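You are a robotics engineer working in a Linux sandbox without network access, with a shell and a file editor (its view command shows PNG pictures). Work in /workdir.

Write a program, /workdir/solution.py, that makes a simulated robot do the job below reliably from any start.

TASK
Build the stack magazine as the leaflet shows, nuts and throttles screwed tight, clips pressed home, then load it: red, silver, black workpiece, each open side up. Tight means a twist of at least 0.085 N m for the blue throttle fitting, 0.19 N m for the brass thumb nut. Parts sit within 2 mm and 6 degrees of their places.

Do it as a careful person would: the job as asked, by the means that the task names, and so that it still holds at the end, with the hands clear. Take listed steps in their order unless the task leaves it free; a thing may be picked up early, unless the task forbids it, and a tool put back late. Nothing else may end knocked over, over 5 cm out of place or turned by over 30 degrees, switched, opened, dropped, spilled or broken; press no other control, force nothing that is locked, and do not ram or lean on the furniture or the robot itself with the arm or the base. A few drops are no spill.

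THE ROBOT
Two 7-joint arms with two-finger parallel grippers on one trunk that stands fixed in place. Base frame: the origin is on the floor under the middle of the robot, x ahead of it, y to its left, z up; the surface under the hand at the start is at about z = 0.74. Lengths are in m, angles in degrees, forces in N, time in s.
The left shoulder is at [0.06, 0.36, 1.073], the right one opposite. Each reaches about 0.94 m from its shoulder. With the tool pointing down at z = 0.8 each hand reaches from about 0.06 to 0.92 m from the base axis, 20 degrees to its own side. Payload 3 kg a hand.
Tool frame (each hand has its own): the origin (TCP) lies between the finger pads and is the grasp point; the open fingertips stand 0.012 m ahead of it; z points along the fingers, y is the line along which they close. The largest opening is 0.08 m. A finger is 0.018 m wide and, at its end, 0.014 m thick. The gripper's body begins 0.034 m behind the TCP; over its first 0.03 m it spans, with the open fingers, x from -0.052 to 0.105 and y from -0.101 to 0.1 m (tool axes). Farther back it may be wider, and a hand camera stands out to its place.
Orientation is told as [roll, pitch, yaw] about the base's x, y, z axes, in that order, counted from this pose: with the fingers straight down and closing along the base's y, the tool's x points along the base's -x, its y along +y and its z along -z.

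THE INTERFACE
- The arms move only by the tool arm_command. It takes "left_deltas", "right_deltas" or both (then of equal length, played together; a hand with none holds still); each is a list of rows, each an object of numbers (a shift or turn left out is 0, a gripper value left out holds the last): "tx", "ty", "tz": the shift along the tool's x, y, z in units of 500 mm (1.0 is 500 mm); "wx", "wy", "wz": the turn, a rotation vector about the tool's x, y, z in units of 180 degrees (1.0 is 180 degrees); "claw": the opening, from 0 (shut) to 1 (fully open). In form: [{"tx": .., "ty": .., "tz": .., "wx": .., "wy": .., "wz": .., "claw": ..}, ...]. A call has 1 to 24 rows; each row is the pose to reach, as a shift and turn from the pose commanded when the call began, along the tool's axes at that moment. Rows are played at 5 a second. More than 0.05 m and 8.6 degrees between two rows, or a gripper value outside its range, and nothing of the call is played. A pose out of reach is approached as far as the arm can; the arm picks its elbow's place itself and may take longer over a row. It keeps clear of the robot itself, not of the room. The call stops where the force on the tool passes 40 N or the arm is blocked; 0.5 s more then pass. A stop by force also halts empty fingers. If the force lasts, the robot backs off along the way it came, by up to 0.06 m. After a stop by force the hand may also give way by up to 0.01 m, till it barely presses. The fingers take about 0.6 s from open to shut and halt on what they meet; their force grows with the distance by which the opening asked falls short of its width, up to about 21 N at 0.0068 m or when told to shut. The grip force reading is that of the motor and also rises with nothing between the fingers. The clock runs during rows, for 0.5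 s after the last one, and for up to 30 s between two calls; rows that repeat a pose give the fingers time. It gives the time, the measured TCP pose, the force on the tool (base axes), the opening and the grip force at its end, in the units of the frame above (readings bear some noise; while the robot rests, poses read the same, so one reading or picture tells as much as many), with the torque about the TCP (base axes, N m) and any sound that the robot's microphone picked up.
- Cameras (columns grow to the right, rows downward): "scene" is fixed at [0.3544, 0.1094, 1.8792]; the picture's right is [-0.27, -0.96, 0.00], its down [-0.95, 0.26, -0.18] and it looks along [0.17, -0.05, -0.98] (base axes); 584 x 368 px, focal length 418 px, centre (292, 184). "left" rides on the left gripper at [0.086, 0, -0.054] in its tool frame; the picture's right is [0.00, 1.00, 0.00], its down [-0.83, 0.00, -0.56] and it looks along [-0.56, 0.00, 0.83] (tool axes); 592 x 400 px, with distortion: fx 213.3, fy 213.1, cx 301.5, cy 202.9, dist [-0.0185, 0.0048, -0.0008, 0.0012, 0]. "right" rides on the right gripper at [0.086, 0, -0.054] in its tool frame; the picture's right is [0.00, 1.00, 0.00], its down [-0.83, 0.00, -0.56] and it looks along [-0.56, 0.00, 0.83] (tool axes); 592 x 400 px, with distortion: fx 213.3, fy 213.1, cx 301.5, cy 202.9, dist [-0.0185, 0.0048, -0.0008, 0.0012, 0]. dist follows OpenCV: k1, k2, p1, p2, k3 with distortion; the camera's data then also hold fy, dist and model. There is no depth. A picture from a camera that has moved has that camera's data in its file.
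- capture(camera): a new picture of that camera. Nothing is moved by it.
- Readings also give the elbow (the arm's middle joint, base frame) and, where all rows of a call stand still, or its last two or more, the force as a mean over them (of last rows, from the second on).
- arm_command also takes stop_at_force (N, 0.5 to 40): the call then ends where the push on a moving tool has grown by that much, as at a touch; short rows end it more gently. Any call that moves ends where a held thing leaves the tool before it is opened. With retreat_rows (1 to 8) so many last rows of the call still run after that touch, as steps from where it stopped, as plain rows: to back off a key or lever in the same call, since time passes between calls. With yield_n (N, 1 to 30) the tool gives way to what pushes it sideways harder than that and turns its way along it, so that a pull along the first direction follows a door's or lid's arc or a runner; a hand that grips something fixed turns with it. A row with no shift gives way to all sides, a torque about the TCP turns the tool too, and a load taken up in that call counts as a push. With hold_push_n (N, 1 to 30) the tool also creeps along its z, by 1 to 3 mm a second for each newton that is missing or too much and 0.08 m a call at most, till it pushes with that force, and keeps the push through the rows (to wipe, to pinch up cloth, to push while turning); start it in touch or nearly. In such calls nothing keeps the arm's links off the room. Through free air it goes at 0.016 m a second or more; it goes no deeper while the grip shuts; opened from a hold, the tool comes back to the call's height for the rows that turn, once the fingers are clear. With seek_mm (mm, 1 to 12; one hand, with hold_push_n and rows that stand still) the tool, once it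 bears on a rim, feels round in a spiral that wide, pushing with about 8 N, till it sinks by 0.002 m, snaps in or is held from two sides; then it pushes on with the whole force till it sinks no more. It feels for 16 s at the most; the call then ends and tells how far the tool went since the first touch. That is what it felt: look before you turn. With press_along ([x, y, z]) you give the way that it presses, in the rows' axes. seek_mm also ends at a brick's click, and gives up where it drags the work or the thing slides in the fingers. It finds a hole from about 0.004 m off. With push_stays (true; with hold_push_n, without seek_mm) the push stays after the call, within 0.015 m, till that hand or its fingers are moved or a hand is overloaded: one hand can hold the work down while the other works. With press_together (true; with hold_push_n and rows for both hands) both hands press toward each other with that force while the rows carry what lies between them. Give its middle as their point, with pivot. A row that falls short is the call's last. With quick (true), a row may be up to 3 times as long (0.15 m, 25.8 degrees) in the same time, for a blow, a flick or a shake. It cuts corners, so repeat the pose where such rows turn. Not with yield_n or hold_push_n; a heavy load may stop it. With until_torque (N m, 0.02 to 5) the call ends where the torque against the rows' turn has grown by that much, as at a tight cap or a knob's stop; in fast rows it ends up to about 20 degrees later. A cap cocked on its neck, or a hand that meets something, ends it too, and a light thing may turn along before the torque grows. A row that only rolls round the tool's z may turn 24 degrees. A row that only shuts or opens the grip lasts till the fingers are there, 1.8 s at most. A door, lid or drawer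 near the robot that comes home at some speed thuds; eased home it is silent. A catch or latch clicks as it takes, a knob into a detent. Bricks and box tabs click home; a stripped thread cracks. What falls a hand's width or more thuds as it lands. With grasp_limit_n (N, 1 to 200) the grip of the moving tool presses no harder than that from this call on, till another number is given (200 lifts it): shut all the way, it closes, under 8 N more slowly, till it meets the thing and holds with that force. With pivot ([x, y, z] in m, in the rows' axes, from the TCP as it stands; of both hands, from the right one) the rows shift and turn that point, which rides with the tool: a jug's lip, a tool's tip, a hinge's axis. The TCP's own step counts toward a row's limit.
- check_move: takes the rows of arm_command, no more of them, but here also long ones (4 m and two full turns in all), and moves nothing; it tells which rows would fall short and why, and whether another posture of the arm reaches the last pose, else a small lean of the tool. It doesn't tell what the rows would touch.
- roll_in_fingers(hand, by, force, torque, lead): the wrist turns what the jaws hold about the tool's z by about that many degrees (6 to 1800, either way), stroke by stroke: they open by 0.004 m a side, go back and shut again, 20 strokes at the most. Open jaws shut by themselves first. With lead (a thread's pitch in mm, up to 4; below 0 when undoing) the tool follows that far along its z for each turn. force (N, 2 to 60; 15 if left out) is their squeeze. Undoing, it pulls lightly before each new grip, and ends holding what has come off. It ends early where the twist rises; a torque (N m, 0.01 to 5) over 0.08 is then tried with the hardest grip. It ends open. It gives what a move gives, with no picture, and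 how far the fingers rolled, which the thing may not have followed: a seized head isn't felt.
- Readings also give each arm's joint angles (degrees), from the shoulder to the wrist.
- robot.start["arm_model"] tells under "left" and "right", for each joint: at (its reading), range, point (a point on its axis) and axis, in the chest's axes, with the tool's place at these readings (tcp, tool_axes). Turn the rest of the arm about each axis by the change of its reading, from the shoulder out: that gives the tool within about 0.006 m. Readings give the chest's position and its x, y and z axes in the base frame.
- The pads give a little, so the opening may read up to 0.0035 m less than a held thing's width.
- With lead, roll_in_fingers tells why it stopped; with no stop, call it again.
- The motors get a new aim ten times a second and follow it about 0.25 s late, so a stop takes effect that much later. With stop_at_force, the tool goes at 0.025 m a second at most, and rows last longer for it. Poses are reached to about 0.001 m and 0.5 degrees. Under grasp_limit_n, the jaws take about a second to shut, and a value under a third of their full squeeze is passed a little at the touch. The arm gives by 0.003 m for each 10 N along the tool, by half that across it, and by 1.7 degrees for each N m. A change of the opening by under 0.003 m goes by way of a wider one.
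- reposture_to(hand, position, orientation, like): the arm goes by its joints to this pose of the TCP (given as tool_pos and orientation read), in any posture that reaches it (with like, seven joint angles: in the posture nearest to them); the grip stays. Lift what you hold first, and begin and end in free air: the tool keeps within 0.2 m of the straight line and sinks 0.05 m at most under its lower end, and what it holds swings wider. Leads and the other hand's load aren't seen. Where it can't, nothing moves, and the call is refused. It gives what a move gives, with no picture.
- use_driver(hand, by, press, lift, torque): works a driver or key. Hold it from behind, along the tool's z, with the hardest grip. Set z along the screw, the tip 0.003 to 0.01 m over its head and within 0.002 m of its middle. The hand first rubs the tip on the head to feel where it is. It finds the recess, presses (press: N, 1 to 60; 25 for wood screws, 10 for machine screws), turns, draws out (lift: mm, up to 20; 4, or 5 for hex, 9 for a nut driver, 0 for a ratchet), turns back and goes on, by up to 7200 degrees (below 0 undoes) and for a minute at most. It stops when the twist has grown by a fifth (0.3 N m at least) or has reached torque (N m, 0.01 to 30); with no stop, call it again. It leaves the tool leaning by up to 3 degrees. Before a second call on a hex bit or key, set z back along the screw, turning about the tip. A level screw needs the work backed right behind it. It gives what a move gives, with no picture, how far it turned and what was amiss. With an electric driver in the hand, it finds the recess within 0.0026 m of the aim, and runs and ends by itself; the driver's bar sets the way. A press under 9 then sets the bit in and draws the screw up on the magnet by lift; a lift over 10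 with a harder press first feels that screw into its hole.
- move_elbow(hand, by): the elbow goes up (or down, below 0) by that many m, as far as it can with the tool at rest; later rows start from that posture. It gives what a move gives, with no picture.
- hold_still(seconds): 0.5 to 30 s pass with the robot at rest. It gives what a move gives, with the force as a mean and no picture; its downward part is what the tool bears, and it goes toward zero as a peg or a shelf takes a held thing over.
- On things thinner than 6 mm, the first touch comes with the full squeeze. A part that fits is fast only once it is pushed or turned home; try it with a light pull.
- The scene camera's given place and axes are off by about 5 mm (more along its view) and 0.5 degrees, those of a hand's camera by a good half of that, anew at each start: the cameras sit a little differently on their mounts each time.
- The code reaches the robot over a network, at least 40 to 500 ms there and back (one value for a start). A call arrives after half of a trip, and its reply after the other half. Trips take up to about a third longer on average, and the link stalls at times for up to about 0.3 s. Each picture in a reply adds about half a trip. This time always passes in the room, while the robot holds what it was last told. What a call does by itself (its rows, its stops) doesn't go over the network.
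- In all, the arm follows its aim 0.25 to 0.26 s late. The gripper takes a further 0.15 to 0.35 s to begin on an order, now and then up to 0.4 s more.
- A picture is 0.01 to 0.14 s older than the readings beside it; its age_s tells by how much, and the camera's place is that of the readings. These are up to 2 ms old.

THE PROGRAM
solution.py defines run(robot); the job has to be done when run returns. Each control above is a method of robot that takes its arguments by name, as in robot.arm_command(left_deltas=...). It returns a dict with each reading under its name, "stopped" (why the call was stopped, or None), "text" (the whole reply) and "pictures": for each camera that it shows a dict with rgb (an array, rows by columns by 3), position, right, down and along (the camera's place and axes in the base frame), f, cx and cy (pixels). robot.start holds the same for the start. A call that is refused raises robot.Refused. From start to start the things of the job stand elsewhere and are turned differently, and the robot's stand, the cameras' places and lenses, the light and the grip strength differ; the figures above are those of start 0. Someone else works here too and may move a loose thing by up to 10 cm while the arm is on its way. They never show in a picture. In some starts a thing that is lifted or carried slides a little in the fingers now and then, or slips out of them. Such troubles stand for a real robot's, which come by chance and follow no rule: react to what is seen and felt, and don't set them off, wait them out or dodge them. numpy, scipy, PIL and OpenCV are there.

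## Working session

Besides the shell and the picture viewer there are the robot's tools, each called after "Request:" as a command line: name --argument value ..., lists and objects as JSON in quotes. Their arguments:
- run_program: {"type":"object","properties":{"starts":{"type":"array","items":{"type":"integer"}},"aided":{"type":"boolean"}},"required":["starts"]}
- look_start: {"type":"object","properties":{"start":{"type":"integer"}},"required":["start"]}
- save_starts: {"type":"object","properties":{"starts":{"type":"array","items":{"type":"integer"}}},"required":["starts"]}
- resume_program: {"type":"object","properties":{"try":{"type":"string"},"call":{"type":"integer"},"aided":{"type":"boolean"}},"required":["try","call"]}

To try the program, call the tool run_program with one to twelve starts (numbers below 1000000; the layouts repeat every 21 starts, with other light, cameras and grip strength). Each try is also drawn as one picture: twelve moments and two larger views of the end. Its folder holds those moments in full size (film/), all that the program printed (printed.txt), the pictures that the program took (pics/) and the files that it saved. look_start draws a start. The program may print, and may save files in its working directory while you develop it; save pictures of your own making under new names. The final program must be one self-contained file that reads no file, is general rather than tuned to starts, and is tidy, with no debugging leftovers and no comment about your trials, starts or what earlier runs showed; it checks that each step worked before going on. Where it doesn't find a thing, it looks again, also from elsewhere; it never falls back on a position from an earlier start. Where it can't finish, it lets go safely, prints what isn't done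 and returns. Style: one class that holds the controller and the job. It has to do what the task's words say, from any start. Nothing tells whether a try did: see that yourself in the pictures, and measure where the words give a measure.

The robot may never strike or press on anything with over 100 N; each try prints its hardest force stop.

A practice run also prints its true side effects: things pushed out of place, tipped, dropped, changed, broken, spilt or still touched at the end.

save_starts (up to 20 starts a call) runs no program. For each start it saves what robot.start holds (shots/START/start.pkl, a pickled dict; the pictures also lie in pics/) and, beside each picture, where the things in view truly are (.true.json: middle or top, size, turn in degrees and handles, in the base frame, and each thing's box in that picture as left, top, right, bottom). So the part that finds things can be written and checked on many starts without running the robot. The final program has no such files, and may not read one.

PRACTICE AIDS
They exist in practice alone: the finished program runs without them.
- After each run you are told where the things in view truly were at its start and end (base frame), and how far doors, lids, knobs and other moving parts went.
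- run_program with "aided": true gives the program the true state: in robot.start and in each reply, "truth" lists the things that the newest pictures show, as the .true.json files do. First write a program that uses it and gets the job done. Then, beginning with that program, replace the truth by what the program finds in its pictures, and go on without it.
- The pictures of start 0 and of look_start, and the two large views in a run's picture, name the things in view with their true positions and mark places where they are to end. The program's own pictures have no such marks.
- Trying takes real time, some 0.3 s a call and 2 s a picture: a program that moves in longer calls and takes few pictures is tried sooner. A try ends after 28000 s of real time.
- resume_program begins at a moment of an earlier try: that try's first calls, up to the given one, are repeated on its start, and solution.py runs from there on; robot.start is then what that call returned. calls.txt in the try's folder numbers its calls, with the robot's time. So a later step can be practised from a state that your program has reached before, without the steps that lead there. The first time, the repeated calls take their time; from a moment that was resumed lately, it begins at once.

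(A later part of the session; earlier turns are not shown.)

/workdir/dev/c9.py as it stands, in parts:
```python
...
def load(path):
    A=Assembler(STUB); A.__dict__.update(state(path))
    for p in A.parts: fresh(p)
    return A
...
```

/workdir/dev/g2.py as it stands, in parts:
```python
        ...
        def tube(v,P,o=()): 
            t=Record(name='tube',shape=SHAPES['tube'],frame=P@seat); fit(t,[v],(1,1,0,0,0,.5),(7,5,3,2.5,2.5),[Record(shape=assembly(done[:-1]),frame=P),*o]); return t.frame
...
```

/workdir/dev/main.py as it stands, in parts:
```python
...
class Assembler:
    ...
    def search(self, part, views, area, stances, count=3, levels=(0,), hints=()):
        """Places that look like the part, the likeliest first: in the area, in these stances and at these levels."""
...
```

Request:
run_program --starts '[168,181,179,183,173,188,167,170,174,182,189,190]' --aided true

```text
start 168: the program ran to its end; ended at 386 s after 180 calls; force stops 0; side effects: none; picture: runs/045_start168/film.png
truly, at the start (base frame, m): feeder base plate middle [0.7, 0.075, 0.771], turned -90.0 degrees; gold guide rail middle [0.74, 0.362, 0.753], turned -90.0 degrees; gold guide rail middle [0.886, 0.417, 0.753], turned 89.0 degrees; white pusher middle [0.678, 0.366, 0.751], turned -77.0 degrees; orange link pin middle [0.505, 0.301, 0.756], turned -92.0 degrees; red end stop middle [0.839, 0.37, 0.756], turned -179.0 degrees; blue tube bridge middle [0.843, -0.229, 0.75], turned 39.0 degrees; clear magazine tube middle [0.595, -0.113, 0.775], turned 138.0 degrees; red workpiece middle [0.526, -0.235, 0.752], turned 150.0 degrees; silver workpiece middle [0.713, -0.173, 0.752], turned 11.0 degrees; black workpiece middle [0.603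, -0.253, 0.752], turned -51.0 degrees; push cylinder middle [0.555, 0.32, 0.751], turned -97.0 degrees; blue throttle fitting middle [0.789, -0.08, 0.757], turned 171.0 degrees; blue throttle fitting middle [0.623, 0.08, 0.757], turned 8.0 degrees; black reed switch middle [0.543, 0.022, 0.772], turned -91.0 degrees; black reed switch middle [0.542, -0.024, 0.772], turned -91.0 degrees
truly, at the end (base frame, m): feeder base plate middle [0.7, 0.075, 0.771], turned -90.0 degrees; gold guide rail middle [0.671, -0.004, 0.767], turned -90.0 degrees; gold guide rail middle [0.73, -0.004, 0.767], turned 90.0 degrees; white pusher middle [0.701, 0.066, 0.765], turned -90.0 degrees; orange link pin middle [0.505, 0.301, 0.756], turned -92.0 degrees; red end stop middle [0.839, 0.37, 0.756], turned -179.0 degrees; blue tube bridge middle [0.7, -0.005, 0.791], turned 90.0 degrees; clear magazine tube middle [0.701, -0.005, 0.824], turned 153.0 degrees; red workpiece middle [0.701, -0.005, 0.766], turned -180.0 degrees; silver workpiece middle [0.713, -0.173, 0.752], turned 11.0 degrees; black workpiece middle [0.603, -0.253, 0.752], turned -51.0 degrees; push cylinder middle [0.555, 0.32, 0.751], turned -97.0 degrees; blue throttle fitting middle [0.789, -0.08, 0.757], turned 171.0 degrees; blue throttle fitting middle [0.623, 0.08, 0.757], turned 8.0 degrees; black reed switch middle [0.543, 0.022, 0.772], turned -91.0 degrees; black reed switch middle [0.542, -0.024, 0.772], turned -91.0 degrees

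start 181: the program ran to its end; ended at 617 s after 306 calls; force stops 0; side effects: sf black is still touched; picture: runs/045_start181/film.png
truly, at the start (base frame, m): feeder base plate middle [0.723, 0.045, 0.771], turned -85.0 degrees; gold guide rail middle [0.687, 0.362, 0.753], turned 178.0 degrees; gold guide rail middle [0.885, 0.379, 0.753], turned 16.0 degrees; white pusher middle [0.49, 0.383, 0.751], turned 50.0 degrees; orange link pin middle [0.479, 0.206, 0.756], turned 74.0 degrees; red end stop middle [0.524, 0.276, 0.756], turned 38.0 degrees; blue tube bridge middle [0.76, -0.243, 0.75], turned 41.0 degrees; clear magazine tube middle [0.464, -0.302, 0.775], turned 81.0 degrees; red workpiece middle [0.575, -0.172, 0.752], turned 1.0 degrees; silver workpiece middle [0.534, -0.301, 0.752], turned 9.0 degrees; black workpiece middle [0.478, -0.051, 0.752], turned 55.0 degrees; push cylinder middle [0.716, 0.314, 0.751], turned 174.0 degrees; blue throttle fitting middle [0.604, 0.163, 0.757], turned 134.0 degrees; blue throttle fitting middle [0.468, 0.083, 0.757], turned -156.0 degrees; black reed switch middle [0.545, -0.017, 0.772], turned -90.0 degrees; black reed switch middle [0.545, -0.063, 0.772], turned -90.0 degrees
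truly, at the end (base frame, m): feeder base plate middle [0.722, 0.045, 0.771], turned -85.0 degrees; gold guide rail middle [0.7, -0.036, 0.767], turned 95.0 degrees; gold guide rail middle [0.759, -0.032, 0.767], turned -85.0 degrees; white pusher middle [0.723, 0.035, 0.765], turned -85.0 degrees; orange link pin middle [0.479, 0.206, 0.756], turned 74.0 degrees; red end stop middle [0.524, 0.276, 0.756], turned 38.0 degrees; blue tube bridge middle [0.73, -0.035, 0.791], turned 95.0 degrees; clear magazine tube middle [0.73, -0.035, 0.824], turned 86.0 degrees; red workpiece middle [0.73, -0.035, 0.766], turned 6.0 degrees; silver workpiece middle [0.534, -0.301, 0.752], turned 9.0 degrees; black workpiece middle [0.708, 0.168, 0.792], turned 86.0 degrees; blue throttle fitting middle [0.604, 0.163, 0.757], turned 134.0 degrees; blue throttle fitting middle [0.468, 0.083, 0.757], turned -156.0 degrees; black reed switch middle [0.545, -0.017, 0.772], turned -90.0 degrees; black reed switch middle [0.545, -0.063, 0.772], turned -90.0 degrees; green light sensor middle [0.547, 0.194, 0.752], turned -98.0 degrees

start 179: the program ran to its end; ended at 547 s after 316 calls; force stops 0; side effects: sf black is still touched; picture: runs/045_start179/film.png
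truly, at the start (base frame, m): feeder base plate middle [0.541, 0.146, 0.771], turned -93.0 degrees; gold guide rail middle [0.582, 0.496, 0.753], turned -97.0 degrees; gold guide rail middle [0.724, 0.51, 0.753], turned 58.0 degrees; white pusher middle [0.496, 0.548, 0.751], turned -4.0 degrees; orange link pin middle [0.394, -0.184, 0.756], turned -34.0 degrees; red end stop middle [0.469, 0.399, 0.756], turned -165.0 degrees; blue tube bridge middle [0.569, -0.128, 0.75], turned -178.0 degrees; clear magazine tube middle [0.45, -0.099, 0.775], turned 171.0 degrees; red workpiece middle [0.626, -0.222, 0.752], turned -89.0 degrees; silver workpiece middle [0.359, -0.077, 0.752], turned -34.0 degrees; black workpiece middle [0.407, 0.006, 0.752], turned 96.0 degrees; push cylinder middle [0.359, 0.423, 0.751], turned 151.0 degrees; blue throttle fitting middle [0.301, -0.016, 0.757], turned -65.0 degrees; black reed switch middle [0.342, 0.112, 0.772], turned -89.0 degrees; black reed switch middle [0.343, 0.066, 0.772], turned -89.0 degrees; green light sensor middle [0.403, 0.265, 0.752], turned 52.0 degrees
truly, at the end (base frame, m): feeder base plate middle [0.541, 0.146, 0.771], turned -93.0 degrees; gold guide rail middle [0.507, 0.067, 0.767], turned -93.0 degrees; gold guide rail middle [0.567, 0.065, 0.767], turned 87.0 degrees; white pusher middle [0.542, 0.136, 0.765], turned -93.0 degrees; blue tube bridge middle [0.537, 0.067, 0.791], turned -93.0 degrees; clear magazine tube middle [0.537, 0.067, 0.824], turned -177.0 degrees; red workpiece middle [0.537, 0.066, 0.766], turned -62.0 degrees; silver workpiece middle [0.359, -0.077, 0.752], turned -34.0 degrees; black workpiece middle [0.547, 0.256, 0.792], turned 95.0 degrees; blue throttle fitting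 middle [0.301, -0.016, 0.757], turned -65.0 degrees; blue throttle fitting middle [0.295, 0.324, 0.757], turned -130.0 degrees; black reed switch middle [0.342, 0.112, 0.772], turned -89.0 degrees; black reed switch middle [0.343, 0.066, 0.772], turned -89.0 degrees; green light sensor middle [0.403, 0.265, 0.752], turned 52.0 degrees; brass thumb nut middle [0.422, 0.096, 0.751], turned -97.0 degrees; brass thumb nut middle [0.258, -0.109, 0.751], turned -65.0 degrees
truly, parts that move: left hand button slides from 0 (shut) to 4 (open) mm: -0 at the start, -0 to -0 on the way, -0 at the end

start 183: the program ran to its end; ended at 452 s after 195 calls; force stops 0; side effects: none; picture: runs/045_start183/film.png
truly, at the start (base frame, m): feeder base plate middle [0.746, -0.021, 0.771], turned -91.0 degrees; gold guide rail middle [0.718, 0.275, 0.753], turned -102.0 degrees; gold guide rail middle [0.856, 0.313, 0.753], turned 92.0 degrees; white pusher middle [0.501, 0.231, 0.751], turned 125.0 degrees; orange link pin middle [0.626, -0.155, 0.756], turned -123.0 degrees; red end stop middle [0.792, 0.279, 0.756], turned 84.0 degrees; blue tube bridge middle [0.856, -0.306, 0.75], turned -9.0 degrees; clear magazine tube middle [0.554, -0.267, 0.775], turned 18.0 degrees; red workpiece middle [0.471, -0.123, 0.752], turned 45.0 degrees; silver workpiece middle [0.635, 0.05, 0.752], turned -98.0 degrees; black workpiece middle [0.519, -0.395, 0.752], turned 84.0 degrees; push cylinder middle [0.606, 0.257, 0.751], turned 110.0 degrees; blue throttle fitting middle [0.471, 0.051, 0.757], turned 170.0 degrees; blue throttle fitting middle [0.634, -0.008, 0.757], turned -108.0 degrees; black reed switch middle [0.545, -0.067, 0.772], turned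 -90.0 degrees; black reed switch middle [0.545, -0.113, 0.772], turned -90.0 degrees
truly, at the end (base frame, m): feeder base plate middle [0.729, -0.023, 0.771], turned -95.0 degrees; gold guide rail middle [0.694, -0.1, 0.767], turned 86.0 degrees; gold guide rail middle [0.753, -0.106, 0.767], turned -95.0 degrees; white pusher middle [0.73, -0.034, 0.765], turned -95.0 degrees; red end stop middle [0.792, 0.279, 0.756], turned 84.0 degrees; blue tube bridge middle [0.723, -0.104, 0.791], turned 85.0 degrees; clear magazine tube middle [0.723, -0.104, 0.824], turned 28.0 degrees; red workpiece middle [0.722, -0.104, 0.766], turned 70.0 degrees; silver workpiece middle [0.635, 0.05, 0.752], turned -98.0 degrees; push cylinder middle [0.606, 0.257, 0.751], turned 110.0 degrees; blue throttle fitting middle [0.471, 0.051, 0.757], turned 170.0 degrees; blue throttle fitting middle [0.634, -0.008, 0.757], turned -108.0 degrees; black reed switch middle [0.545, -0.067, 0.772], turned -90.0 degrees; black reed switch middle [0.545, -0.113, 0.772], turned -90.0 degrees; green light sensor middle [0.54, 0.344, 0.752], turned 175.0 degrees; brass thumb nut middle [0.617, -0.061, 0.751], turned 132.0 degrees

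start 173: the program ran to its end; ended at 478 s after 254 calls; force stops 0; side effects: none; picture: runs/045_start173/film.png
truly, at the start (base frame, m): feeder base plate middle [0.707, 0.034, 0.771], turned -89.0 degrees; gold guide rail middle [0.693, 0.405, 0.753], turned 2.0 degrees; gold guide rail middle [0.923, 0.315, 0.753], turned 163.0 degrees; white pusher middle [0.55, 0.335, 0.751], turned 106.0 degrees; orange link pin middle [0.591, 0.153, 0.756], turned 127.0 degrees; red end stop middle [0.703, 0.314, 0.756], turned -3.0 degrees; blue tube bridge middle [0.762, -0.216, 0.75], turned -92.0 degrees; clear magazine tube middle [0.698, -0.317, 0.775], turned -78.0 degrees; red workpiece middle [0.585, -0.153, 0.752], turned -158.0 degrees; silver workpiece middle [0.799, -0.324, 0.752], turned 81.0 degrees; black workpiece middle [0.546, -0.224, 0.752], turned 81.0 degrees; push cylinder middle [0.618, 0.276, 0.751], turned -97.0 degrees; blue throttle fitting middle [0.58, 0.047, 0.757], turned 111.0 degrees; blue throttle fitting middle [0.802, 0.312, 0.757], turned 72.0 degrees; black reed switch middle [0.527, 0.005, 0.772], turned -90.0 degrees; black reed switch middle [0.527, -0.041, 0.772], turned -90.0 degrees
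truly, at the end (base frame, m): feeder base plate middle [0.707, 0.034, 0.771], turned -89.0 degrees; gold guide rail middle [0.678, -0.046, 0.767], turned -89.0 degrees; gold guide rail middle [0.738, -0.046, 0.767], turned 91.0 degrees; white pusher middle [0.708, 0.024, 0.765], turned -89.0 degrees; orange link pin middle [0.591, 0.153, 0.756], turned 127.0 degrees; red end stop middle [0.703, 0.314, 0.756], turned -3.0 degrees; blue tube bridge middle [0.708, -0.047, 0.791], turned -89.0 degrees; clear magazine tube middle [0.708, -0.047, 0.824], turned -48.0 degrees; red workpiece middle [0.708, -0.048, 0.766], turned -143.0 degrees; silver workpiece middle [0.799, -0.324, 0.752], turned 81.0 degrees; black workpiece middle [0.744, 0.127, 0.774], turned 64.0 degrees; push cylinder middle [0.618, 0.276, 0.751], turned -97.0 degrees; blue throttle fitting middle [0.58, 0.047, 0.757], turned 111.0 degrees; blue throttle fitting middle [0.802, 0.312, 0.757], turned 72.0 degrees; black reed switch middle [0.527, 0.005, 0.772], turned -90.0 degrees; black reed switch middle [0.527, -0.041, 0.772], turned -90.0 degrees

start 188: the program ran to its end; ended at 365 s after 176 calls; force stops 0; side effects: none; picture: runs/045_start188/film.png
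truly, at the start (base frame, m): feeder base plate middle [0.76, 0.074, 0.771], turned -98.0 degrees; gold guide rail middle [0.831, 0.325, 0.753], turned 15.0 degrees; gold guide rail middle [0.804, 0.423, 0.753], turned -166.0 degrees; white pusher middle [0.673, 0.301, 0.751], turned 8.0 degrees; orange link pin middle [0.582, 0.203, 0.756], turned 85.0 degrees; red end stop middle [0.505, 0.369, 0.756], turned 178.0 degrees; blue tube bridge middle [0.903, -0.303, 0.75], turned 102.0 degrees; clear magazine tube middle [0.759, -0.176, 0.775], turned -68.0 degrees; red workpiece middle [0.596, -0.186, 0.752], turned 56.0 degrees; silver workpiece middle [0.535, -0.119, 0.752], turned -96.0 degrees; black workpiece middle [0.671, -0.302, 0.752], turned 41.0 degrees; push cylinder middle [0.564, 0.367, 0.751], turned -72.0 degrees; blue throttle fitting middle [0.558, 0.252, 0.757], turned -15.0 degrees; blue throttle fitting middle [0.654, 0.17, 0.757], turned 63.0 degrees; black reed switch middle [0.582, 0.03, 0.772], turned -85.0 degrees; black reed switch middle [0.586, -0.015, 0.772], turned -85.0 degrees
truly, at the end (base frame, m): feeder base plate middle [0.759, 0.074, 0.771], turned -99.0 degrees; gold guide rail middle [0.776, -0.009, 0.767], turned -99.0 degrees; gold guide rail middle [0.717, 0.0, 0.767], turned 81.0 degrees; white pusher middle [0.757, 0.064, 0.765], turned -98.0 degrees; orange link pin middle [0.582, 0.203, 0.756], turned 85.0 degrees; red end stop middle [0.505, 0.369, 0.756], turned 178.0 degrees; blue tube bridge middle [0.746, -0.004, 0.791], turned 82.0 degrees; clear magazine tube middle [0.746, -0.004, 0.824], turned -44.0 degrees; red workpiece middle [0.746, -0.005, 0.766], turned 62.0 degrees; silver workpiece middle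 [0.535, -0.119, 0.752], turned -96.0 degrees; black workpiece middle [0.671, -0.302, 0.752], turned 41.0 degrees; push cylinder middle [0.564, 0.367, 0.751], turned -72.0 degrees; blue throttle fitting middle [0.558, 0.252, 0.757], turned -15.0 degrees; blue throttle fitting middle [0.654, 0.17, 0.757], turned 63.0 degrees; black reed switch middle [0.582, 0.03, 0.772], turned -85.0 degrees; black reed switch middle [0.586, -0.015, 0.772], turned -85.0 degrees

start 167: the program ran to its end; ended at 283 s after 145 calls; force stops 0; side effects: none; picture: runs/045_start167/film.png
truly, at the start (base frame, m): feeder base plate middle [0.76, 0.073, 0.771], turned -98.0 degrees; gold guide rail middle [0.831, 0.325, 0.753], turned 15.0 degrees; gold guide rail middle [0.804, 0.423, 0.753], turned -166.0 degrees; white pusher middle [0.673, 0.301, 0.751], turned 8.0 degrees; orange link pin middle [0.582, 0.203, 0.756], turned 85.0 degrees; red end stop middle [0.505, 0.369, 0.756], turned 178.0 degrees; blue tube bridge middle [0.903, -0.304, 0.75], turned 102.0 degrees; clear magazine tube middle [0.759, -0.176, 0.775], turned -68.0 degrees; red workpiece middle [0.596, -0.186, 0.752], turned 56.0 degrees; silver workpiece middle [0.535, -0.119, 0.752], turned -96.0 degrees; black workpiece middle [0.671, -0.303, 0.752], turned 41.0 degrees; push cylinder middle [0.564, 0.367, 0.751], turned -72.0 degrees; blue throttle fitting middle [0.558, 0.251, 0.757], turned -15.0 degrees; blue throttle fitting middle [0.654, 0.169, 0.757], turned 63.0 degrees; black reed switch middle [0.582, 0.03, 0.772], turned -85.0 degrees; black reed switch middle [0.586, -0.016, 0.772], turned -85.0 degrees
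truly, at the end (base frame, m): feeder base plate middle [0.76, 0.073, 0.771], turned -98.0 degrees; gold guide rail middle [0.778, -0.01, 0.767], turned -98.0 degrees; gold guide rail middle [0.718, -0.001, 0.767], turned 82.0 degrees; white pusher middle [0.759, 0.065, 0.765], turned -98.0 degrees; orange link pin middle [0.582, 0.203, 0.756], turned 85.0 degrees; red end stop middle [0.505, 0.369, 0.756], turned 178.0 degrees; blue tube bridge middle [0.748, -0.006, 0.791], turned 82.0 degrees; clear magazine tube middle [0.748, -0.006, 0.824], turned -61.0 degrees; red workpiece middle [0.748, -0.006, 0.766], turned 62.0 degrees; silver workpiece middle [0.535, -0.119, 0.752], turned -96.0 degrees; black workpiece middle [0.671, -0.303, 0.752], turned 41.0 degrees; push cylinder middle [0.564, 0.367, 0.751], turned -72.0 degrees; blue throttle fitting middle [0.558, 0.251, 0.757], turned -15.0 degrees; blue throttle fitting middle [0.654, 0.169, 0.757], turned 63.0 degrees; black reed switch middle [0.582, 0.03, 0.772], turned -85.0 degrees; black reed switch middle [0.586, -0.016, 0.772], turned -85.0 degrees

start 170: the program ran to its end; ended at 726 s after 362 calls; force stops 0; side effects: sf black is still touched; picture: runs/045_start170/film.png
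truly, at the start (base frame, m): feeder base plate middle [0.7, -0.075, 0.771], turned -90.0 degrees; gold guide rail middle [0.695, 0.293, 0.753], turned 2.0 degrees; gold guide rail middle [0.931, 0.197, 0.753], turned 21.0 degrees; white pusher middle [0.62, 0.184, 0.751], turned -138.0 degrees; orange link pin middle [0.617, -0.072, 0.756], turned 56.0 degrees; red end stop middle [0.553, 0.086, 0.756], turned -97.0 degrees; blue tube bridge middle [0.851, -0.395, 0.75], turned -39.0 degrees; clear magazine tube middle [0.618, -0.422, 0.775], turned 51.0 degrees; red workpiece middle [0.483, -0.112, 0.752], turned -115.0 degrees; silver workpiece middle [0.652, -0.315, 0.752], turned 46.0 degrees; black workpiece middle [0.746, -0.346, 0.752], turned -105.0 degrees; push cylinder middle [0.536, 0.221, 0.751], turned -87.0 degrees; blue throttle fitting middle [0.462, 0.209, 0.757], turned 95.0 degrees; blue throttle fitting middle [0.618, -0.027, 0.757], turned -111.0 degrees; black reed switch middle [0.559, -0.124, 0.772], turned -90.0 degrees; black reed switch middle [0.559, -0.17, 0.772], turned -90.0 degrees
truly, at the end (base frame, m): feeder base plate middle [0.689, -0.074, 0.771], turned -93.0 degrees; gold guide rail middle [0.656, -0.152, 0.767], turned -93.0 degrees; gold guide rail middle [0.715, -0.156, 0.767], turned -93.0 degrees; white pusher middle [0.689, -0.084, 0.765], turned -92.0 degrees; orange link pin middle [0.617, -0.072, 0.756], turned 56.0 degrees; red end stop middle [0.553, 0.086, 0.756], turned -97.0 degrees; blue tube bridge middle [0.685, -0.154, 0.791], turned 87.0 degrees; clear magazine tube middle [0.685, -0.153, 0.824], turned 63.0 degrees; red workpiece middle [0.684, -0.156, 0.766], turned -103.0 degrees; silver workpiece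 middle [0.652, -0.315, 0.752], turned 46.0 degrees; black workpiece middle [0.695, 0.037, 0.791], turned -84.0 degrees; push cylinder middle [0.536, 0.221, 0.751], turned -87.0 degrees; blue throttle fitting middle [0.462, 0.209, 0.757], turned 95.0 degrees; blue throttle fitting middle [0.618, -0.027, 0.757], turned -111.0 degrees; black reed switch middle [0.559, -0.124, 0.772], turned -90.0 degrees; black reed switch middle [0.559, -0.17, 0.772], turned -90.0 degrees

start 174: the program ran to its end; ended at 364 s after 165 calls; force stops 0; side effects: none; picture: runs/045_start174/film.png
truly, at the start (base frame, m): feeder base plate middle [0.742, -0.023, 0.771], turned -83.0 degrees; gold guide rail middle [0.656, 0.233, 0.753], turned -157.0 degrees; gold guide rail middle [0.812, 0.31, 0.753], turned 95.0 degrees; white pusher middle [0.913, 0.308, 0.751], turned -115.0 degrees; orange link pin middle [0.474, -0.024, 0.756], turned 156.0 degrees; red end stop middle [0.593, 0.145, 0.756], turned 75.0 degrees; blue tube bridge middle [0.829, -0.306, 0.75], turned -49.0 degrees; clear magazine tube middle [0.489, -0.2, 0.775], turned -144.0 degrees; red workpiece middle [0.564, -0.192, 0.752], turned 108.0 degrees; silver workpiece middle [0.697, -0.268, 0.752], turned -35.0 degrees; black workpiece middle [0.644, -0.34, 0.752], turned 169.0 degrees; push cylinder middle [0.61, 0.336, 0.751], turned 177.0 degrees; blue throttle fitting middle [0.627, -0.065, 0.757], turned -64.0 degrees; blue throttle fitting middle [0.623, -0.219, 0.757], turned 107.0 degrees; black reed switch middle [0.533, -0.062, 0.772], turned -88.0 degrees; black reed switch middle [0.535, -0.108, 0.772], turned -88.0 degrees
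truly, at the end (base frame, m): feeder base plate middle [0.743, -0.023, 0.771], turned -83.0 degrees; gold guide rail middle [0.783, -0.099, 0.767], turned -83.0 degrees; gold guide rail middle [0.723, -0.107, 0.767], turned 97.0 degrees; white pusher middle [0.744, -0.034, 0.765], turned -83.0 degrees; orange link pin middle [0.474, -0.024, 0.756], turned 156.0 degrees; red end stop middle [0.593, 0.145, 0.756], turned 75.0 degrees; blue tube bridge middle [0.753, -0.102, 0.791], turned -83.0 degrees; clear magazine tube middle [0.753, -0.102, 0.824], turned -137.0 degrees; red workpiece middle [0.753, -0.102, 0.766], turned 85.0 degrees; silver workpiece middle [0.697, -0.268, 0.752], turned -35.0 degrees; black workpiece middle [0.644, -0.34, 0.752], turned 169.0 degrees; push cylinder middle [0.61, 0.336, 0.751], turned 177.0 degrees; blue throttle fitting middle [0.627, -0.065, 0.757], turned -64.0 degrees; blue throttle fitting middle [0.623, -0.219, 0.757], turned 107.0 degrees; black reed switch middle [0.533, -0.062, 0.772], turned -88.0 degrees; black reed switch middle [0.535, -0.108, 0.772], turned -88.0 degrees

start 182: the program ran to its end; ended at 660 s after 307 calls; force stops 0; side effects: sf black is still touched; picture: runs/045_start182/film.png
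truly, at the start (base frame, m): feeder base plate middle [0.713, -0.02, 0.771], turned -97.0 degrees; gold guide rail middle [0.715, 0.286, 0.753], turned -85.0 degrees; gold guide rail middle [0.909, 0.271, 0.753], turned 130.0 degrees; white pusher middle [0.644, 0.314, 0.751], turned -63.0 degrees; orange link pin middle [0.498, 0.284, 0.756], turned 12.0 degrees; red end stop middle [0.642, 0.211, 0.756], turned -69.0 degrees; blue tube bridge middle [0.766, -0.295, 0.75], turned -100.0 degrees; clear magazine tube middle [0.833, -0.402, 0.775], turned 130.0 degrees; red workpiece middle [0.509, -0.266, 0.752], turned -32.0 degrees; silver workpiece middle [0.589, -0.304, 0.752], turned 62.0 degrees; black workpiece middle [0.578, -0.217, 0.752], turned 31.0 degrees; push cylinder middle [0.559, 0.209, 0.751], turned -80.0 degrees; blue throttle fitting middle [0.602, -0.149, 0.757], turned 65.0 degrees; blue throttle fitting middle [0.487, 0.35, 0.757], turned -95.0 degrees; black reed switch middle [0.534, -0.059, 0.772], turned -86.0 degrees; black reed switch middle [0.537, -0.105, 0.772], turned -86.0 degrees
truly, at the end (base frame, m): feeder base plate middle [0.712, -0.019, 0.771], turned -97.0 degrees; gold guide rail middle [0.673, -0.095, 0.767], turned -97.0 degrees; gold guide rail middle [0.733, -0.102, 0.767], turned 83.0 degrees; white pusher middle [0.711, -0.029, 0.765], turned -97.0 degrees; orange link pin middle [0.498, 0.284, 0.756], turned 12.0 degrees; red end stop middle [0.642, 0.211, 0.756], turned -69.0 degrees; blue tube bridge middle [0.703, -0.098, 0.791], turned -97.0 degrees; clear magazine tube middle [0.703, -0.098, 0.824], turned 156.0 degrees; red workpiece middle [0.703, -0.099, 0.766], turned -26.0 degrees; silver workpiece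 middle [0.589, -0.304, 0.752], turned 62.0 degrees; black workpiece middle [0.719, 0.104, 0.791], turned 161.0 degrees; push cylinder middle [0.559, 0.209, 0.751], turned -80.0 degrees; blue throttle fitting middle [0.602, -0.149, 0.757], turned 65.0 degrees; blue throttle fitting middle [0.487, 0.35, 0.757], turned -95.0 degrees; black reed switch middle [0.534, -0.059, 0.772], turned -86.0 degrees; black reed switch middle [0.537, -0.105, 0.772], turned -86.0 degrees

start 189: the program ran to its end; ended at 397 s after 165 calls; force stops 0; side effects: none; picture: runs/045_start189/film.png
truly, at the start (base frame, m): feeder base plate middle [0.7, 0.075, 0.771], turned -90.0 degrees; gold guide rail middle [0.74, 0.362, 0.753], turned -90.0 degrees; gold guide rail middle [0.886, 0.417, 0.753], turned 89.0 degrees; white pusher middle [0.678, 0.366, 0.751], turned -77.0 degrees; orange link pin middle [0.505, 0.301, 0.756], turned -92.0 degrees; red end stop middle [0.839, 0.37, 0.756], turned -179.0 degrees; blue tube bridge middle [0.843, -0.229, 0.75], turned 39.0 degrees; clear magazine tube middle [0.595, -0.113, 0.775], turned 138.0 degrees; red workpiece middle [0.526, -0.235, 0.752], turned 150.0 degrees; silver workpiece middle [0.713, -0.173, 0.752], turned 11.0 degrees; black workpiece middle [0.603, -0.253, 0.752], turned -51.0 degrees; push cylinder middle [0.555, 0.32, 0.751], turned -97.0 degrees; blue throttle fitting middle [0.789, -0.08, 0.757], turned 171.0 degrees; blue throttle fitting middle [0.623, 0.08, 0.757], turned 8.0 degrees; black reed switch middle [0.543, 0.022, 0.772], turned -91.0 degrees; black reed switch middle [0.542, -0.024, 0.772], turned -91.0 degrees
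truly, at the end (base frame, m): feeder base plate middle [0.7, 0.075, 0.771], turned -90.0 degrees; gold guide rail middle [0.67, -0.004, 0.767], turned -90.0 degrees; gold guide rail middle [0.73, -0.005, 0.767], turned 90.0 degrees; white pusher middle [0.7, 0.065, 0.765], turned -91.0 degrees; orange link pin middle [0.505, 0.301, 0.756], turned -92.0 degrees; red end stop middle [0.839, 0.37, 0.756], turned -179.0 degrees; blue tube bridge middle [0.699, -0.005, 0.791], turned 90.0 degrees; clear magazine tube middle [0.699, -0.005, 0.824], turned 153.0 degrees; red workpiece middle [0.699, -0.006, 0.766], turned 180.0 degrees; silver workpiece middle [0.713, -0.173, 0.752], turned 11.0 degrees; black workpiece middle [0.603, -0.253, 0.752], turned -51.0 degrees; push cylinder middle [0.555, 0.32, 0.751], turned -97.0 degrees; blue throttle fitting middle [0.789, -0.08, 0.757], turned 171.0 degrees; blue throttle fitting middle [0.623, 0.08, 0.757], turned 8.0 degrees; black reed switch middle [0.543, 0.022, 0.772], turned -91.0 degrees; black reed switch middle [0.542, -0.024, 0.772], turned -91.0 degrees

start 190: the program ran to its end; ended at 574 s after 322 calls; force stops 0; side effects: sf black is still touched; picture: runs/045_start190/film.png
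truly, at the start (base frame, m): feeder base plate middle [0.67, 0.041, 0.771], turned -91.0 degrees; gold guide rail middle [0.883, 0.305, 0.753], turned -11.0 degrees; gold guide rail middle [0.439, 0.279, 0.753], turned -101.0 degrees; white pusher middle [0.649, 0.369, 0.751], turned 24.0 degrees; orange link pin middle [0.755, 0.137, 0.756], turned -103.0 degrees; red end stop middle [0.744, 0.319, 0.756], turned 130.0 degrees; blue tube bridge middle [0.72, -0.25, 0.75], turned -90.0 degrees; clear magazine tube middle [0.598, -0.197, 0.775], turned 1.0 degrees; red workpiece middle [0.721, -0.402, 0.752], turned 114.0 degrees; silver workpiece middle [0.443, -0.259, 0.752], turned 83.0 degrees; black workpiece middle [0.571, -0.133, 0.752], turned -178.0 degrees; push cylinder middle [0.561, 0.34, 0.751], turned -93.0 degrees; blue throttle fitting middle [0.588, -0.079, 0.757], turned -112.0 degrees; blue throttle fitting middle [0.43, 0.005, 0.757], turned -101.0 degrees; black reed switch middle [0.485, 0.0, 0.772], turned -88.0 degrees; black reed switch middle [0.487, -0.046, 0.772], turned -88.0 degrees
truly, at the end (base frame, m): feeder base plate middle [0.67, 0.041, 0.771], turned -91.0 degrees; gold guide rail middle [0.699, -0.039, 0.767], turned -91.0 degrees; gold guide rail middle [0.639, -0.039, 0.767], turned -91.0 degrees; white pusher middle [0.67, 0.031, 0.765], turned -91.0 degrees; orange link pin middle [0.755, 0.137, 0.756], turned -103.0 degrees; red end stop middle [0.744, 0.319, 0.756], turned 130.0 degrees; blue tube bridge middle [0.669, -0.039, 0.791], turned -91.0 degrees; clear magazine tube middle [0.669, -0.039, 0.824], turned 15.0 degrees; red workpiece middle [0.669, -0.039, 0.766], turned 143.0 degrees; silver workpiece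 middle [0.443, -0.259, 0.752], turned 83.0 degrees; black workpiece middle [0.672, 0.151, 0.792], turned 56.0 degrees; push cylinder middle [0.561, 0.34, 0.751], turned -93.0 degrees; blue throttle fitting middle [0.588, -0.079, 0.757], turned -112.0 degrees; blue throttle fitting middle [0.43, 0.005, 0.757], turned -101.0 degrees; black reed switch middle [0.485, 0.0, 0.772], turned -88.0 degrees; black reed switch middle [0.487, -0.046, 0.772], turned -88.0 degrees
```

```bash
cd /workdir/dev; cp old/clean_ctx13a.py ../solution.py; for r in ../runs/045_*; do echo $r; grep -h "DROP\|CRASH" $r/job.txt | cut -c1-120; done
```

```text
../runs/045_start167
[145] DROP no vertical way
../runs/045_start168
[180] DROP no vertical way
../runs/045_start170
[207] DROP plain landed [0.76, -0.44] ok tilt [-0.2, -0.2]
[218] DROP slow landed [1.01, 0.45] ok tilt [-0.3, 0.0]
[228] DROP tilt+ landed [-5.0, 0.13] ok tilt [0.2, 0.0]
[238] DROP plain landed [-0.15, -0.37] ok tilt [0.2, 0.3]
[249] DROP slow landed [-0.35, -0.31] ok tilt [0.2, 0.3]
[259] DROP tilt- landed [4.22, 0.22] ok tilt [0.1, 0.0]
[269] DROP plain landed [-0.7, 0.66] ok tilt [-0.1, -0.4]
[280] DROP slow landed [0.01, 0.65] ok tilt [-0.1, -0.4]
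[285] DROP tilt+ landed [-3.63, -0.66] lost tilt [0.2, 0.0]
[308] DROP slow landed [0.66, 0.33] lost tilt [-0.1, -0.2]
[331] DROP plain landed [-0.39, 0.57] ok tilt [-0.2, -0.1]
[342] DROP slow landed [0.39, 1.5] ok tilt [-0.4, 0.1]
[352] DROP tilt+ landed [-3.45, -0.57] ok tilt [-0.1, 0.2]
[362] DROP plain landed [0.23, 0.04] ok tilt [-0.1, 0.0]
../runs/045_start173
[194] DROP plain landed [-0.2, -0.76] ok tilt [-0.3, 0.1]
[205] DROP slow landed [-0.27, 1.36] ok tilt [-0.0, -0.3]
[210] DROP tilt+ landed [-4.13, -0.17] lost tilt [0.3, -0.1]
[229] DROP slow landed [0.33, 0.5] lost tilt [-0.0, -0.4]
[254] DROP no vertical way
../runs/045_start174
[165] DROP no vertical way
../runs/045_start179
[165] DROP plain landed [0.44, -0.93] ok tilt [-0.3, 0.2]
[176] DROP slow landed [0.22, 0.24] ok tilt [-0.1, -0.2]
[186] DROP tilt+ landed [6.75, -1.4] ok tilt [-0.0, -0.1]
[196] DROP plain landed [0.08, 0.83] ok tilt [-0.3, -0.4]
[207] DROP slow landed [1.01, 0.51] ok tilt [-0.2, -0.3]
[217] DROP tilt- landed [4.66, 0.25] ok tilt [-0.4, 0.0]
[227] DROP plain landed [0.21, 0.35] ok tilt [-0.2, -0.2]
[233] DROP slow landed [-0.5, 0.17] lost tilt [0.3, -0.1]
[256] DROP plain landed [-0.36, 0.11] ok tilt [0.0, -0.0]
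[267] DROP slow landed [0.15, -0.18] ok tilt [0.1, 0.1]
[272] DROP tilt- landed [3.13, -0.49] lost tilt [-0.0, 0.1]
[296] DROP slow landed [7.07, 4.33] ok tilt [-0.4, -0.1]
[306] DROP tilt+ landed [-3.89, 0.82] ok tilt [0.0, -0.1]
[316] DROP plain landed [0.14, -0.15] ok tilt [-0.2, 0.0]
../runs/045_start181
[156] DROP trouble the black workpiece slipped in the fingers
[180] DROP slow landed [0.43, 0.97] ok tilt [0.2, 0.0]
[190] DROP tilt+ landed [-3.98, 0.45] ok tilt [0.3, 0.2]
[200] DROP plain landed [-0.06, 0.51] ok tilt [-0.0, -0.0]
[211] DROP slow landed [0.05, 0.02] ok tilt [-0.0, -0.0]
[216] DROP tilt- landed [3.17, -0.83] lost tilt [-0.0, -0.0]
[240] DROP slow landed [-1.35, -0.27] ok tilt [0.4, 0.4]
[250] DROP tilt+ landed [6.89, 2.0] ok tilt [0.1, -0.0]
[260] DROP plain landed [-0.45, 0.02] ok tilt [0.1, -0.0]
[271] DROP slow landed [-0.41, 0.07] ok tilt [0.3, 0.1]
[276] DROP tilt- landed [-11.9, -0.89] lost tilt [-0.2, -0.3]
[294] DROP slow landed [-0.04, 0.65] ok tilt [-0.0, -0.3]
[299] DROP tilt+ landed [9.21, -0.16] lost tilt [-0.1, -0.3]
../runs/045_start182
[168] DROP plain landed [-0.29, -0.72] ok tilt [0.2, 0.1]
[179] DROP slow landed [-0.16, -0.25] ok tilt [-0.1, 0.2]
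[189] DROP tilt+ landed [-2.99, 0.35] ok tilt [-0.0, 0.0]
[199] DROP plain landed [0.4, -0.43] ok tilt [-0.1, 0.1]
[210] DROP slow landed [-0.57, 0.1] ok tilt [0.4, -0.2]
[215] DROP tilt- landed [-9.11, 0.19] lost tilt [-0.2, -0.1]
[233] DROP slow landed [0.96, 0.06] ok tilt [-0.5, -0.1]
[243] DROP tilt+ landed [-3.43, 0.24] ok tilt [-0.3, 0.0]
[253] DROP plain landed [-0.14, 0.48] ok tilt [0.3, -0.2]
[264] DROP slow landed [0.79, 1.2] ok tilt [-0.1, -0.3]
[274] DROP tilt- landed [0.38, 0.7] ok tilt [-0.3, -0.1]
[284] DROP plain landed [-0.01, 0.21] ok tilt [-0.2, 0.1]
[295] DROP slow landed [-0.85, -0.34] ok tilt [0.4, 0.2]
[300] DROP tilt+ landed [12.59, 1.03] lost tilt [-0.2, -0.1]
../runs/045_start183
[195] DROP no vertical way
../runs/045_start188
[176] DROP no vertical way
../runs/045_start189
[165] DROP no vertical way
../runs/045_start190
[163] DROP plain landed [0.55, -0.36] ok tilt [0.1, 0.1]
[174] DROP slow landed [0.3, 0.41] ok tilt [-0.0, 0.0]
[175] DROP trouble the black workpiece slipped in the fingers
[198] DROP plain landed [-2.9, 0.02] ok tilt [0.1, 0.3]
[209] DROP slow landed [-0.5, 0.71] ok tilt [0.2, -0.2]
[219] DROP tilt- landed [3.01, 0.25] ok tilt [0.2, -0.2]
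[229] DROP plain landed [0.25, -0.7] ok tilt [0.1, 0.3]
[240] DROP slow landed [0.05, -0.94] ok tilt [-0.2, 0.2]
[250] DROP tilt+ landed [-5.8, 0.05] ok tilt [0.2, 0.3]
[260] DROP plain landed [-0.52, 0.05] ok tilt [0.1, -0.2]
[271] DROP slow landed [-0.07, 0.29] ok tilt [-0.0, -0.1]
[281] DROP tilt- landed [4.08, 0.05] ok tilt [-0.0, 0.0]
[291] DROP plain landed [0.04, -2.5] ok tilt [-0.2, 0.1]
[302] DROP slow landed [0.79, 0.22] ok tilt [-0.4, -0.1]
[312] DROP tilt+ landed [5.56, 0.67] ok tilt [-0.2, -0.4]
[322] DROP plain landed [0.64, 1.17] ok tilt [-0.1, -0.1]
```

```bash
cd /workdir/dev; for r in ../runs/045_*; do echo $r; sed -n '/== 5 red/,/rims/p' $r/job.txt | grep "held red\|base tube\|release off\|rims\|!" | tail -5 | cut -c1-130; done
```

```text
../runs/045_start167
[135]   base tube s0.73 c0.43  d [-0.2 -0.3 -0.   0.  -0.  -0. ]
[139]   held red workpiece s0.49 c1.00  d [ 0.6  0.1 -0.4 -0.2 -0.2  0.1]
[139]   base tube s0.74 c0.28  d [-0.2 -0.3  0.   0.  -0.  -0. ]
[140]   release off [-0.2 -0.5  0.3]
[145]   rims [np.float64(0.35), np.float64(0.29), 0.0] [([0.748, -0.006, 0.766], 62.0, 0)]
../runs/045_start168
[171]   base tube s0.72 c0.39  d [ 0.1 -0.  -0.   0.  -0.   0. ]
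[175]   held red workpiece s0.50 c1.00  d [ 0.   0.1 -0.   0.2 -0.   0. ]
[175]   base tube s0.80 c0.32  d [ 0.1  0.   0.   0.  -0.  -0. ]
[175]   release off [ 0.4  0.3 -1. ]
[180]   rims [np.float64(0.35), np.float64(0.37), 0.0] [([0.701, -0.005, 0.766], -180.0, 0)]
../runs/045_start170
[178]   base tube s0.68 c0.50  d [-0.3 -0.1 -0.   0.  -0.  -0. ]
[182]   held red workpiece s0.43 c1.00  d [ 0.8 -0.1 -0.4 -0.2 -0.3  0. ]
[182]   base tube s0.76 c0.30  d [-0.3 -0.1 -0.   0.  -0.   0. ]
[182]   release off [-0.1 -0.2 -0.4]
[187]   rims [np.float64(0.36), np.float64(0.4), 0.0] [([0.684, -0.156, 0.766], -103.0, 0)]
../runs/045_start173
[163]   base tube s0.72 c0.44  d [ 0.8  0.1 -0.   0.   0.   0. ]
[167]   held red workpiece s0.53 c1.00  d [ 0.3  0.1 -0.2  0.1 -0.2  0. ]
[167]   base tube s0.79 c0.31  d [0.8 0.1 0.  0.  0.  0. ]
[168]   release off [-0.4 -0.7 -0.3]
[173]   rims [np.float64(0.35), np.float64(0.29), 0.0] [([0.708, -0.048, 0.766], -143.0, 0)]
../runs/045_start174
[151]   base tube s0.73 c0.49  d [-0.9  0.3 -0.  -0.  -0.  -0. ]
[155]   held red workpiece s0.49 c1.00  d [ 0.8  0.1 -0.5 -0.1 -0.3  0. ]
[155]   base tube s0.79 c0.36  d [-0.9  0.3  0.  -0.  -0.   0. ]
[158]   release off [-0.6 -0.3 -0.2]
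[165]   rims [np.float64(0.33), np.float64(0.38), np.float64(0.6)] [([0.753, -0.102, 0.766], 85.0, 0)]
../runs/045_start179
[136]   base tube s0.73 c0.40  d [-0.5  0.   0.   0.  -0.  -0. ]
[140]   held red workpiece s0.49 c1.00  d [ 0.8  0.  -0.4 -0.1 -0.4  0. ]
[140]   base tube s0.73 c0.39  d [-0.6  0.   0.   0.  -0.  -0. ]
[141]   release off [ 0.  -1.  -0.5]
[146]   rims [np.float64(0.5), np.float64(0.34), 0.0] [([0.537, 0.066, 0.766], -62.0, 0)]
../runs/045_start181
[136]   base tube s0.70 c0.55  d [ 0.8 -0.1  0.   0.   0.   0. ]
[140]   held red workpiece s0.47 c1.00  d [ 0.6  0.1 -0.3 -0.  -0.3  0. ]
[140]   base tube s0.76 c0.37  d [ 0.7 -0.1  0.   0.   0.  -0. ]
[141]   release off [-0.1 -0.   0.6]
[146]   rims [np.float64(0.36), np.float64(0.4), 0.0] [([0.73, -0.035, 0.766], 6.0, 0)]
../runs/045_start182
[135]   base tube s0.65 c0.44  d [-0.3 -0.4 -0.   0.  -0.  -0. ]
[139]   held red workpiece s0.52 c1.00  d [ 0.8 -0.  -0.4 -0.2 -0.4  0. ]
[139]   base tube s0.66 c0.44  d [-0.3 -0.4 -0.   0.  -0.   0. ]
[143]   release off [ 1.3 -0.7  0.4]
[148]   rims [np.float64(0.34), np.float64(0.36), np.float64(0.03)] [([0.703, -0.099, 0.766], -26.0, 0)]
../runs/045_start183
[186]   base tube s0.68 c0.37  d [ 0.4 -0.4 -0.   0.  -0.   0. ]
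[190]   held red workpiece s0.51 c1.00  d [ 0.6 -0.  -0.4  0.1 -0.3 -0. ]
[190]   base tube s0.76 c0.27  d [ 0.4 -0.3  0.   0.  -0.  -0. ]
[190]   release off [-0.2 -0.3  0.2]
[195]   rims [np.float64(0.37), np.float64(0.37), np.float64(0.09)] [([0.722, -0.104, 0.766], 70.0, 0)]
../runs/045_start188
[167]   base tube s0.60 c0.53  d [-0.8 -1.  -0.   0.  -0.  -0. ]
[171]   held red workpiece s0.44 c1.00  d [ 0.7  0.2 -0.4 -0.1 -0.3 -0. ]
[171]   base tube s0.61 c0.52  d [-0.9 -0.8  0.   0.  -0.  -0. ]
[171]   release off [-0.2 -0.5 -0.3]
[176]   rims [np.float64(0.39), np.float64(0.37), 0.0] [([0.746, -0.005, 0.766], 62.0, 0)]
../runs/045_start189
[153]   base tube s0.71 c0.52  d [ 0.4 -0.3 -0.   0.   0.   0. ]
[157]   held red workpiece s0.47 c1.00  d [ 0.4  0.1 -0.2  0.2 -0.2  0. ]
[157]   base tube s0.78 c0.34  d [ 0.4 -0.3 -0.   0.  -0.  -0. ]
[160]   release off [ 0.2 -0.6 -0.3]
[165]   rims [np.float64(0.41), np.float64(0.37), 0.0] [([0.699, -0.006, 0.766], 180.0, 0)]
../runs/045_start190
[133]   base tube s0.74 c0.43  d [-0.1  0.  -0.   0.  -0.  -0. ]
[137]   held red workpiece s0.53 c1.00  d [ 0.3  0.2 -0.2  0.  -0.1 -0. ]
[137]   base tube s0.80 c0.31  d [-0.2  0.1  0.   0.  -0.   0. ]
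[137]   release off [-0.2 -0.   1. ]
[142]   rims [np.float64(0.44), np.float64(0.41), 0.0] [([0.669, -0.039, 0.766], 143.0, 0)]
```

```bash
cd /workdir/dev; cat > g3.py <<'EOF'
import re,glob,pickle,numpy as np
from scipy.spatial.transform import Rotation as Ro
np.set_printoptions(precision=2,suppress=True,linewidth=200)
D0=np.diag([-1.,1,-1]); free=[]; tube=[]
for r in sorted(glob.glob('../runs/045_*')+glob.glob('../runs/035_*')+glob.glob('../runs/028_*')):
    L=open(r+'/log.txt').read().split('\n'); pick=None; rel=None; last=None; red=False
    try: T=pickle.load(open(r+'/dev.pkl','rb'))['truth']
    except Exception: continue
    def at(key,n):
        h=sorted([t for k,h in T.items() if key in k for t in h if t[0]<=n],key=lambda t:t[0]); return h[-1]
    for l in L:
        m=re.match(r'\[(\d+)\] \d+s arm_ . \d+ (.*?) ?at \[(.*?)\] \[(.*?)\]',l)
        if m:
            R=Ro.from_euler('xyz',[float(x) for x in m[4].split()],degrees=True).as_matrix()@D0
            g=re.search(r"'gap': (?:np.float64\()?([\d.]+)",m[2]); g=float(g[1]) if g else None
            if g==0 and 'grasp_limit' not in m[2]: pick=last; held=True
            if g and 45<g<49 and pick is not None and held: rel=(pick,last); held=False
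            last=R
        if '## ==' in l: red='red work' in l
        def tilts():
            p,R=rel; ax=R@p.T@[0,0,1]; ex=R[:,0]*[1,1,0]; ex/=np.linalg.norm(ex); ey=R[:,1]
            return ex,ey,np.degrees([ax@ex,ax@np.cross([0,0,-1],ex),-R[2,1]])
        m=re.search(r'DROP (plain|slow) landed \[(.*?), (.*?)\]',l)
        if m and rel: free.append([*tilts()[2],float(m[2]),float(m[3])])
        m=re.match(r'\[(\d+)\] ##   rims',l)
        if m and red and rel:
            n=int(m[1]); ex,ey,t=tilts(); d=(np.array(at('red work',n)[1])-at('magazine tube',n)[1])*1e3
            tube.append([*t,d@ex,d@ey]); red=False
for name,a in (('free',free),('tube',tube)):
    a=np.array(a); a=a[np.abs(a[:,3])<6]; print(name,len(a),'mean',a.mean(0),'sd',a.std(0))
    for i,j in ((0,3),(1,4),(2,4)): print('   tilt',i,'-> slope,icpt',np.polyfit(a[:,i],a[:,j],1),'r',np.corrcoef(a[:,i],a[:,j])[0,1].round(2))
a=np.array(tube); print(a[np.argsort(a[:,0])][:,[0,3]].T)
EOF
python g3.py; sed -n '/== 5 red/,/rims/p' ../runs/045_start170/log.txt | grep arm_ | tail -14 | cut -c1-130
```

```text
free 49 mean [ 0.4  -0.45 -0.01 -0.01  0.12] sd [2.68 2.75 0.23 0.65 0.68]
   tilt 0 -> slope,icpt [ 0.01 -0.01] r 0.03
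   tilt 1 -> slope,icpt [-0.04  0.1 ] r -0.17
   tilt 2 -> slope,icpt [1.69 0.14] r 0.59
tube 35 mean [-0.03  0.2   0.24  0.45 -0.01] sd [0.31 0.29 0.36 0.88 0.61]
   tilt 0 -> slope,icpt [-0.52  0.44] r -0.18
   tilt 1 -> slope,icpt [ 0.68 -0.15] r 0.33
   tilt 2 -> slope,icpt [ 0.69 -0.18] r 0.41
[[-1.3  -0.4  -0.3  -0.3  -0.3  -0.3  -0.3  -0.2  -0.2  -0.2  -0.2  -0.2  -0.1  -0.   -0.   -0.   -0.    0.    0.    0.    0.    0.1   0.1   0.1   0.1   0.2   0.2   0.2   0.2   0.2   0.3   0.3
   0.3   0.4   0.5 ]
 [ 1.37  0.    3.06  0.    0.4   1.06  0.53 -1.37  0.    0.    2.19  0.   -0.26  0.92 -0.97  0.87  0.    0.96  0.93  1.94  0.    0.5   0.33  0.    0.68  1.    0.   -1.   -0.51  0.97 -0.5   0.
   1.22  0.66  0.87]]
[170] 388s arm_ r 10 {'gap': 80.0} at [ 483.8 -111.4  826. ] [-0.3 -0.1 44.7] F [0.1, -0.3, 0.4] M [-0.03, 0.02, -0.02] gap 80.2 0
[172] 391s arm_ r 3 {'stop_at_force': 10, 'gap': 51.0} at [ 483.3 -110.7  795.2] [ 0.2  0.1 45.3] F [-0.1, 0.1, 1.2] M [-0.03, 0.0
[173] 393s arm_ r 5 {'stop_at_force': 6} at [ 483.9 -112.6  774.5] [-0.1  0.1 44.9] F [-0.3, 0.3, 0.6] M [0.03, 0.0, 0.0] gap 51.0
[174] 394s arm_ r 3 {'stop_at_force': 6} at [ 482.8 -110.4  766. ] [-0.1  0.1 44.9] F [0.6, 0.0, 0.2] M [-0.04, 0.01, -0.05] gap 5
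[175] 396s arm_ r 1 {'gap': 0.0} at [ 482.8 -110.5  766. ] [-0.1  0.1 44.9] F [0.5, -0.4, 1.2] M [0.02, 0.0, 0.01] gap 38.8 42.8 |
[176] 397s arm_ r 3  at [ 482.1 -111.   791. ] [-0.1  0.1 44.9] F [0.5, 0.1, -0.9] M [0.01, -0.01, -0.01] gap 38.8 43.1 | q 
[177] 402s arm_ r 18  at [ 686.2 -154.4  905.4] [-0.1 -0.1 56.6] F [-0.6, 0.0, 0.0] M [-0.02, 0.01, -0.01] gap 38.8 42.7 | q [-8, 
[179] 404s arm_ r 3 {'stop_at_force': 8} at [ 684.4 -152.3  895.2] [-0.1 -0.1 57.1] F [0.4, -0.5, -0.1] M [-0.01, 0.01, 0.02] gap 
[180] 405s arm_ r 4 {'stop_at_force': 8} at [ 685.3 -153.7  889.2] [-0.1 -0.1 56.6] F [-0.5, 0.0, -0.7] M [0.02, 0.02, 0.03] gap 3
[181] 407s arm_ r 5 {'stop_at_force': 5} at [ 685.  -153.6  874.6] [-0.1  0.4 56.6] F [-0.3, 0.3, 0.1] M [0.02, -0.03, 0.02] gap 3
[183] 410s arm_ r 1 {'gap': 47.8} at [ 685.1 -153.6  874.7] [-0.1  0.4 56.6] F [-0.2, -0.4, 0.7] M [-0.02, 0.0, -0.01] gap 47.8 0.
[184] 411s arm_ r 4  at [ 684.8 -154.1  904.3] [-0.1  0.4 56.5] F [0.2, 0.4, -0.4] M [-0.01, 0.01, 0.03] gap 47.8 0.1 | q 
[185] 412s arm_ r 3 {'gap': 80.0} at [ 685.1 -154.6  934.9] [-0.1  0.4 57.1] F [0.3, 0.7, 0.7] M [0.04, 0.0, 0.03] gap 79.9 0.0 | 
[186] 415s arm_ r 9 {'gap': 80.0} at [707.9 -70.  839.9] [-0.1  0.1 74.7] F [-0.3, -0.6, -1.2] M [-0.02, -0.01, -0.01] gap 79.9 0.
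```

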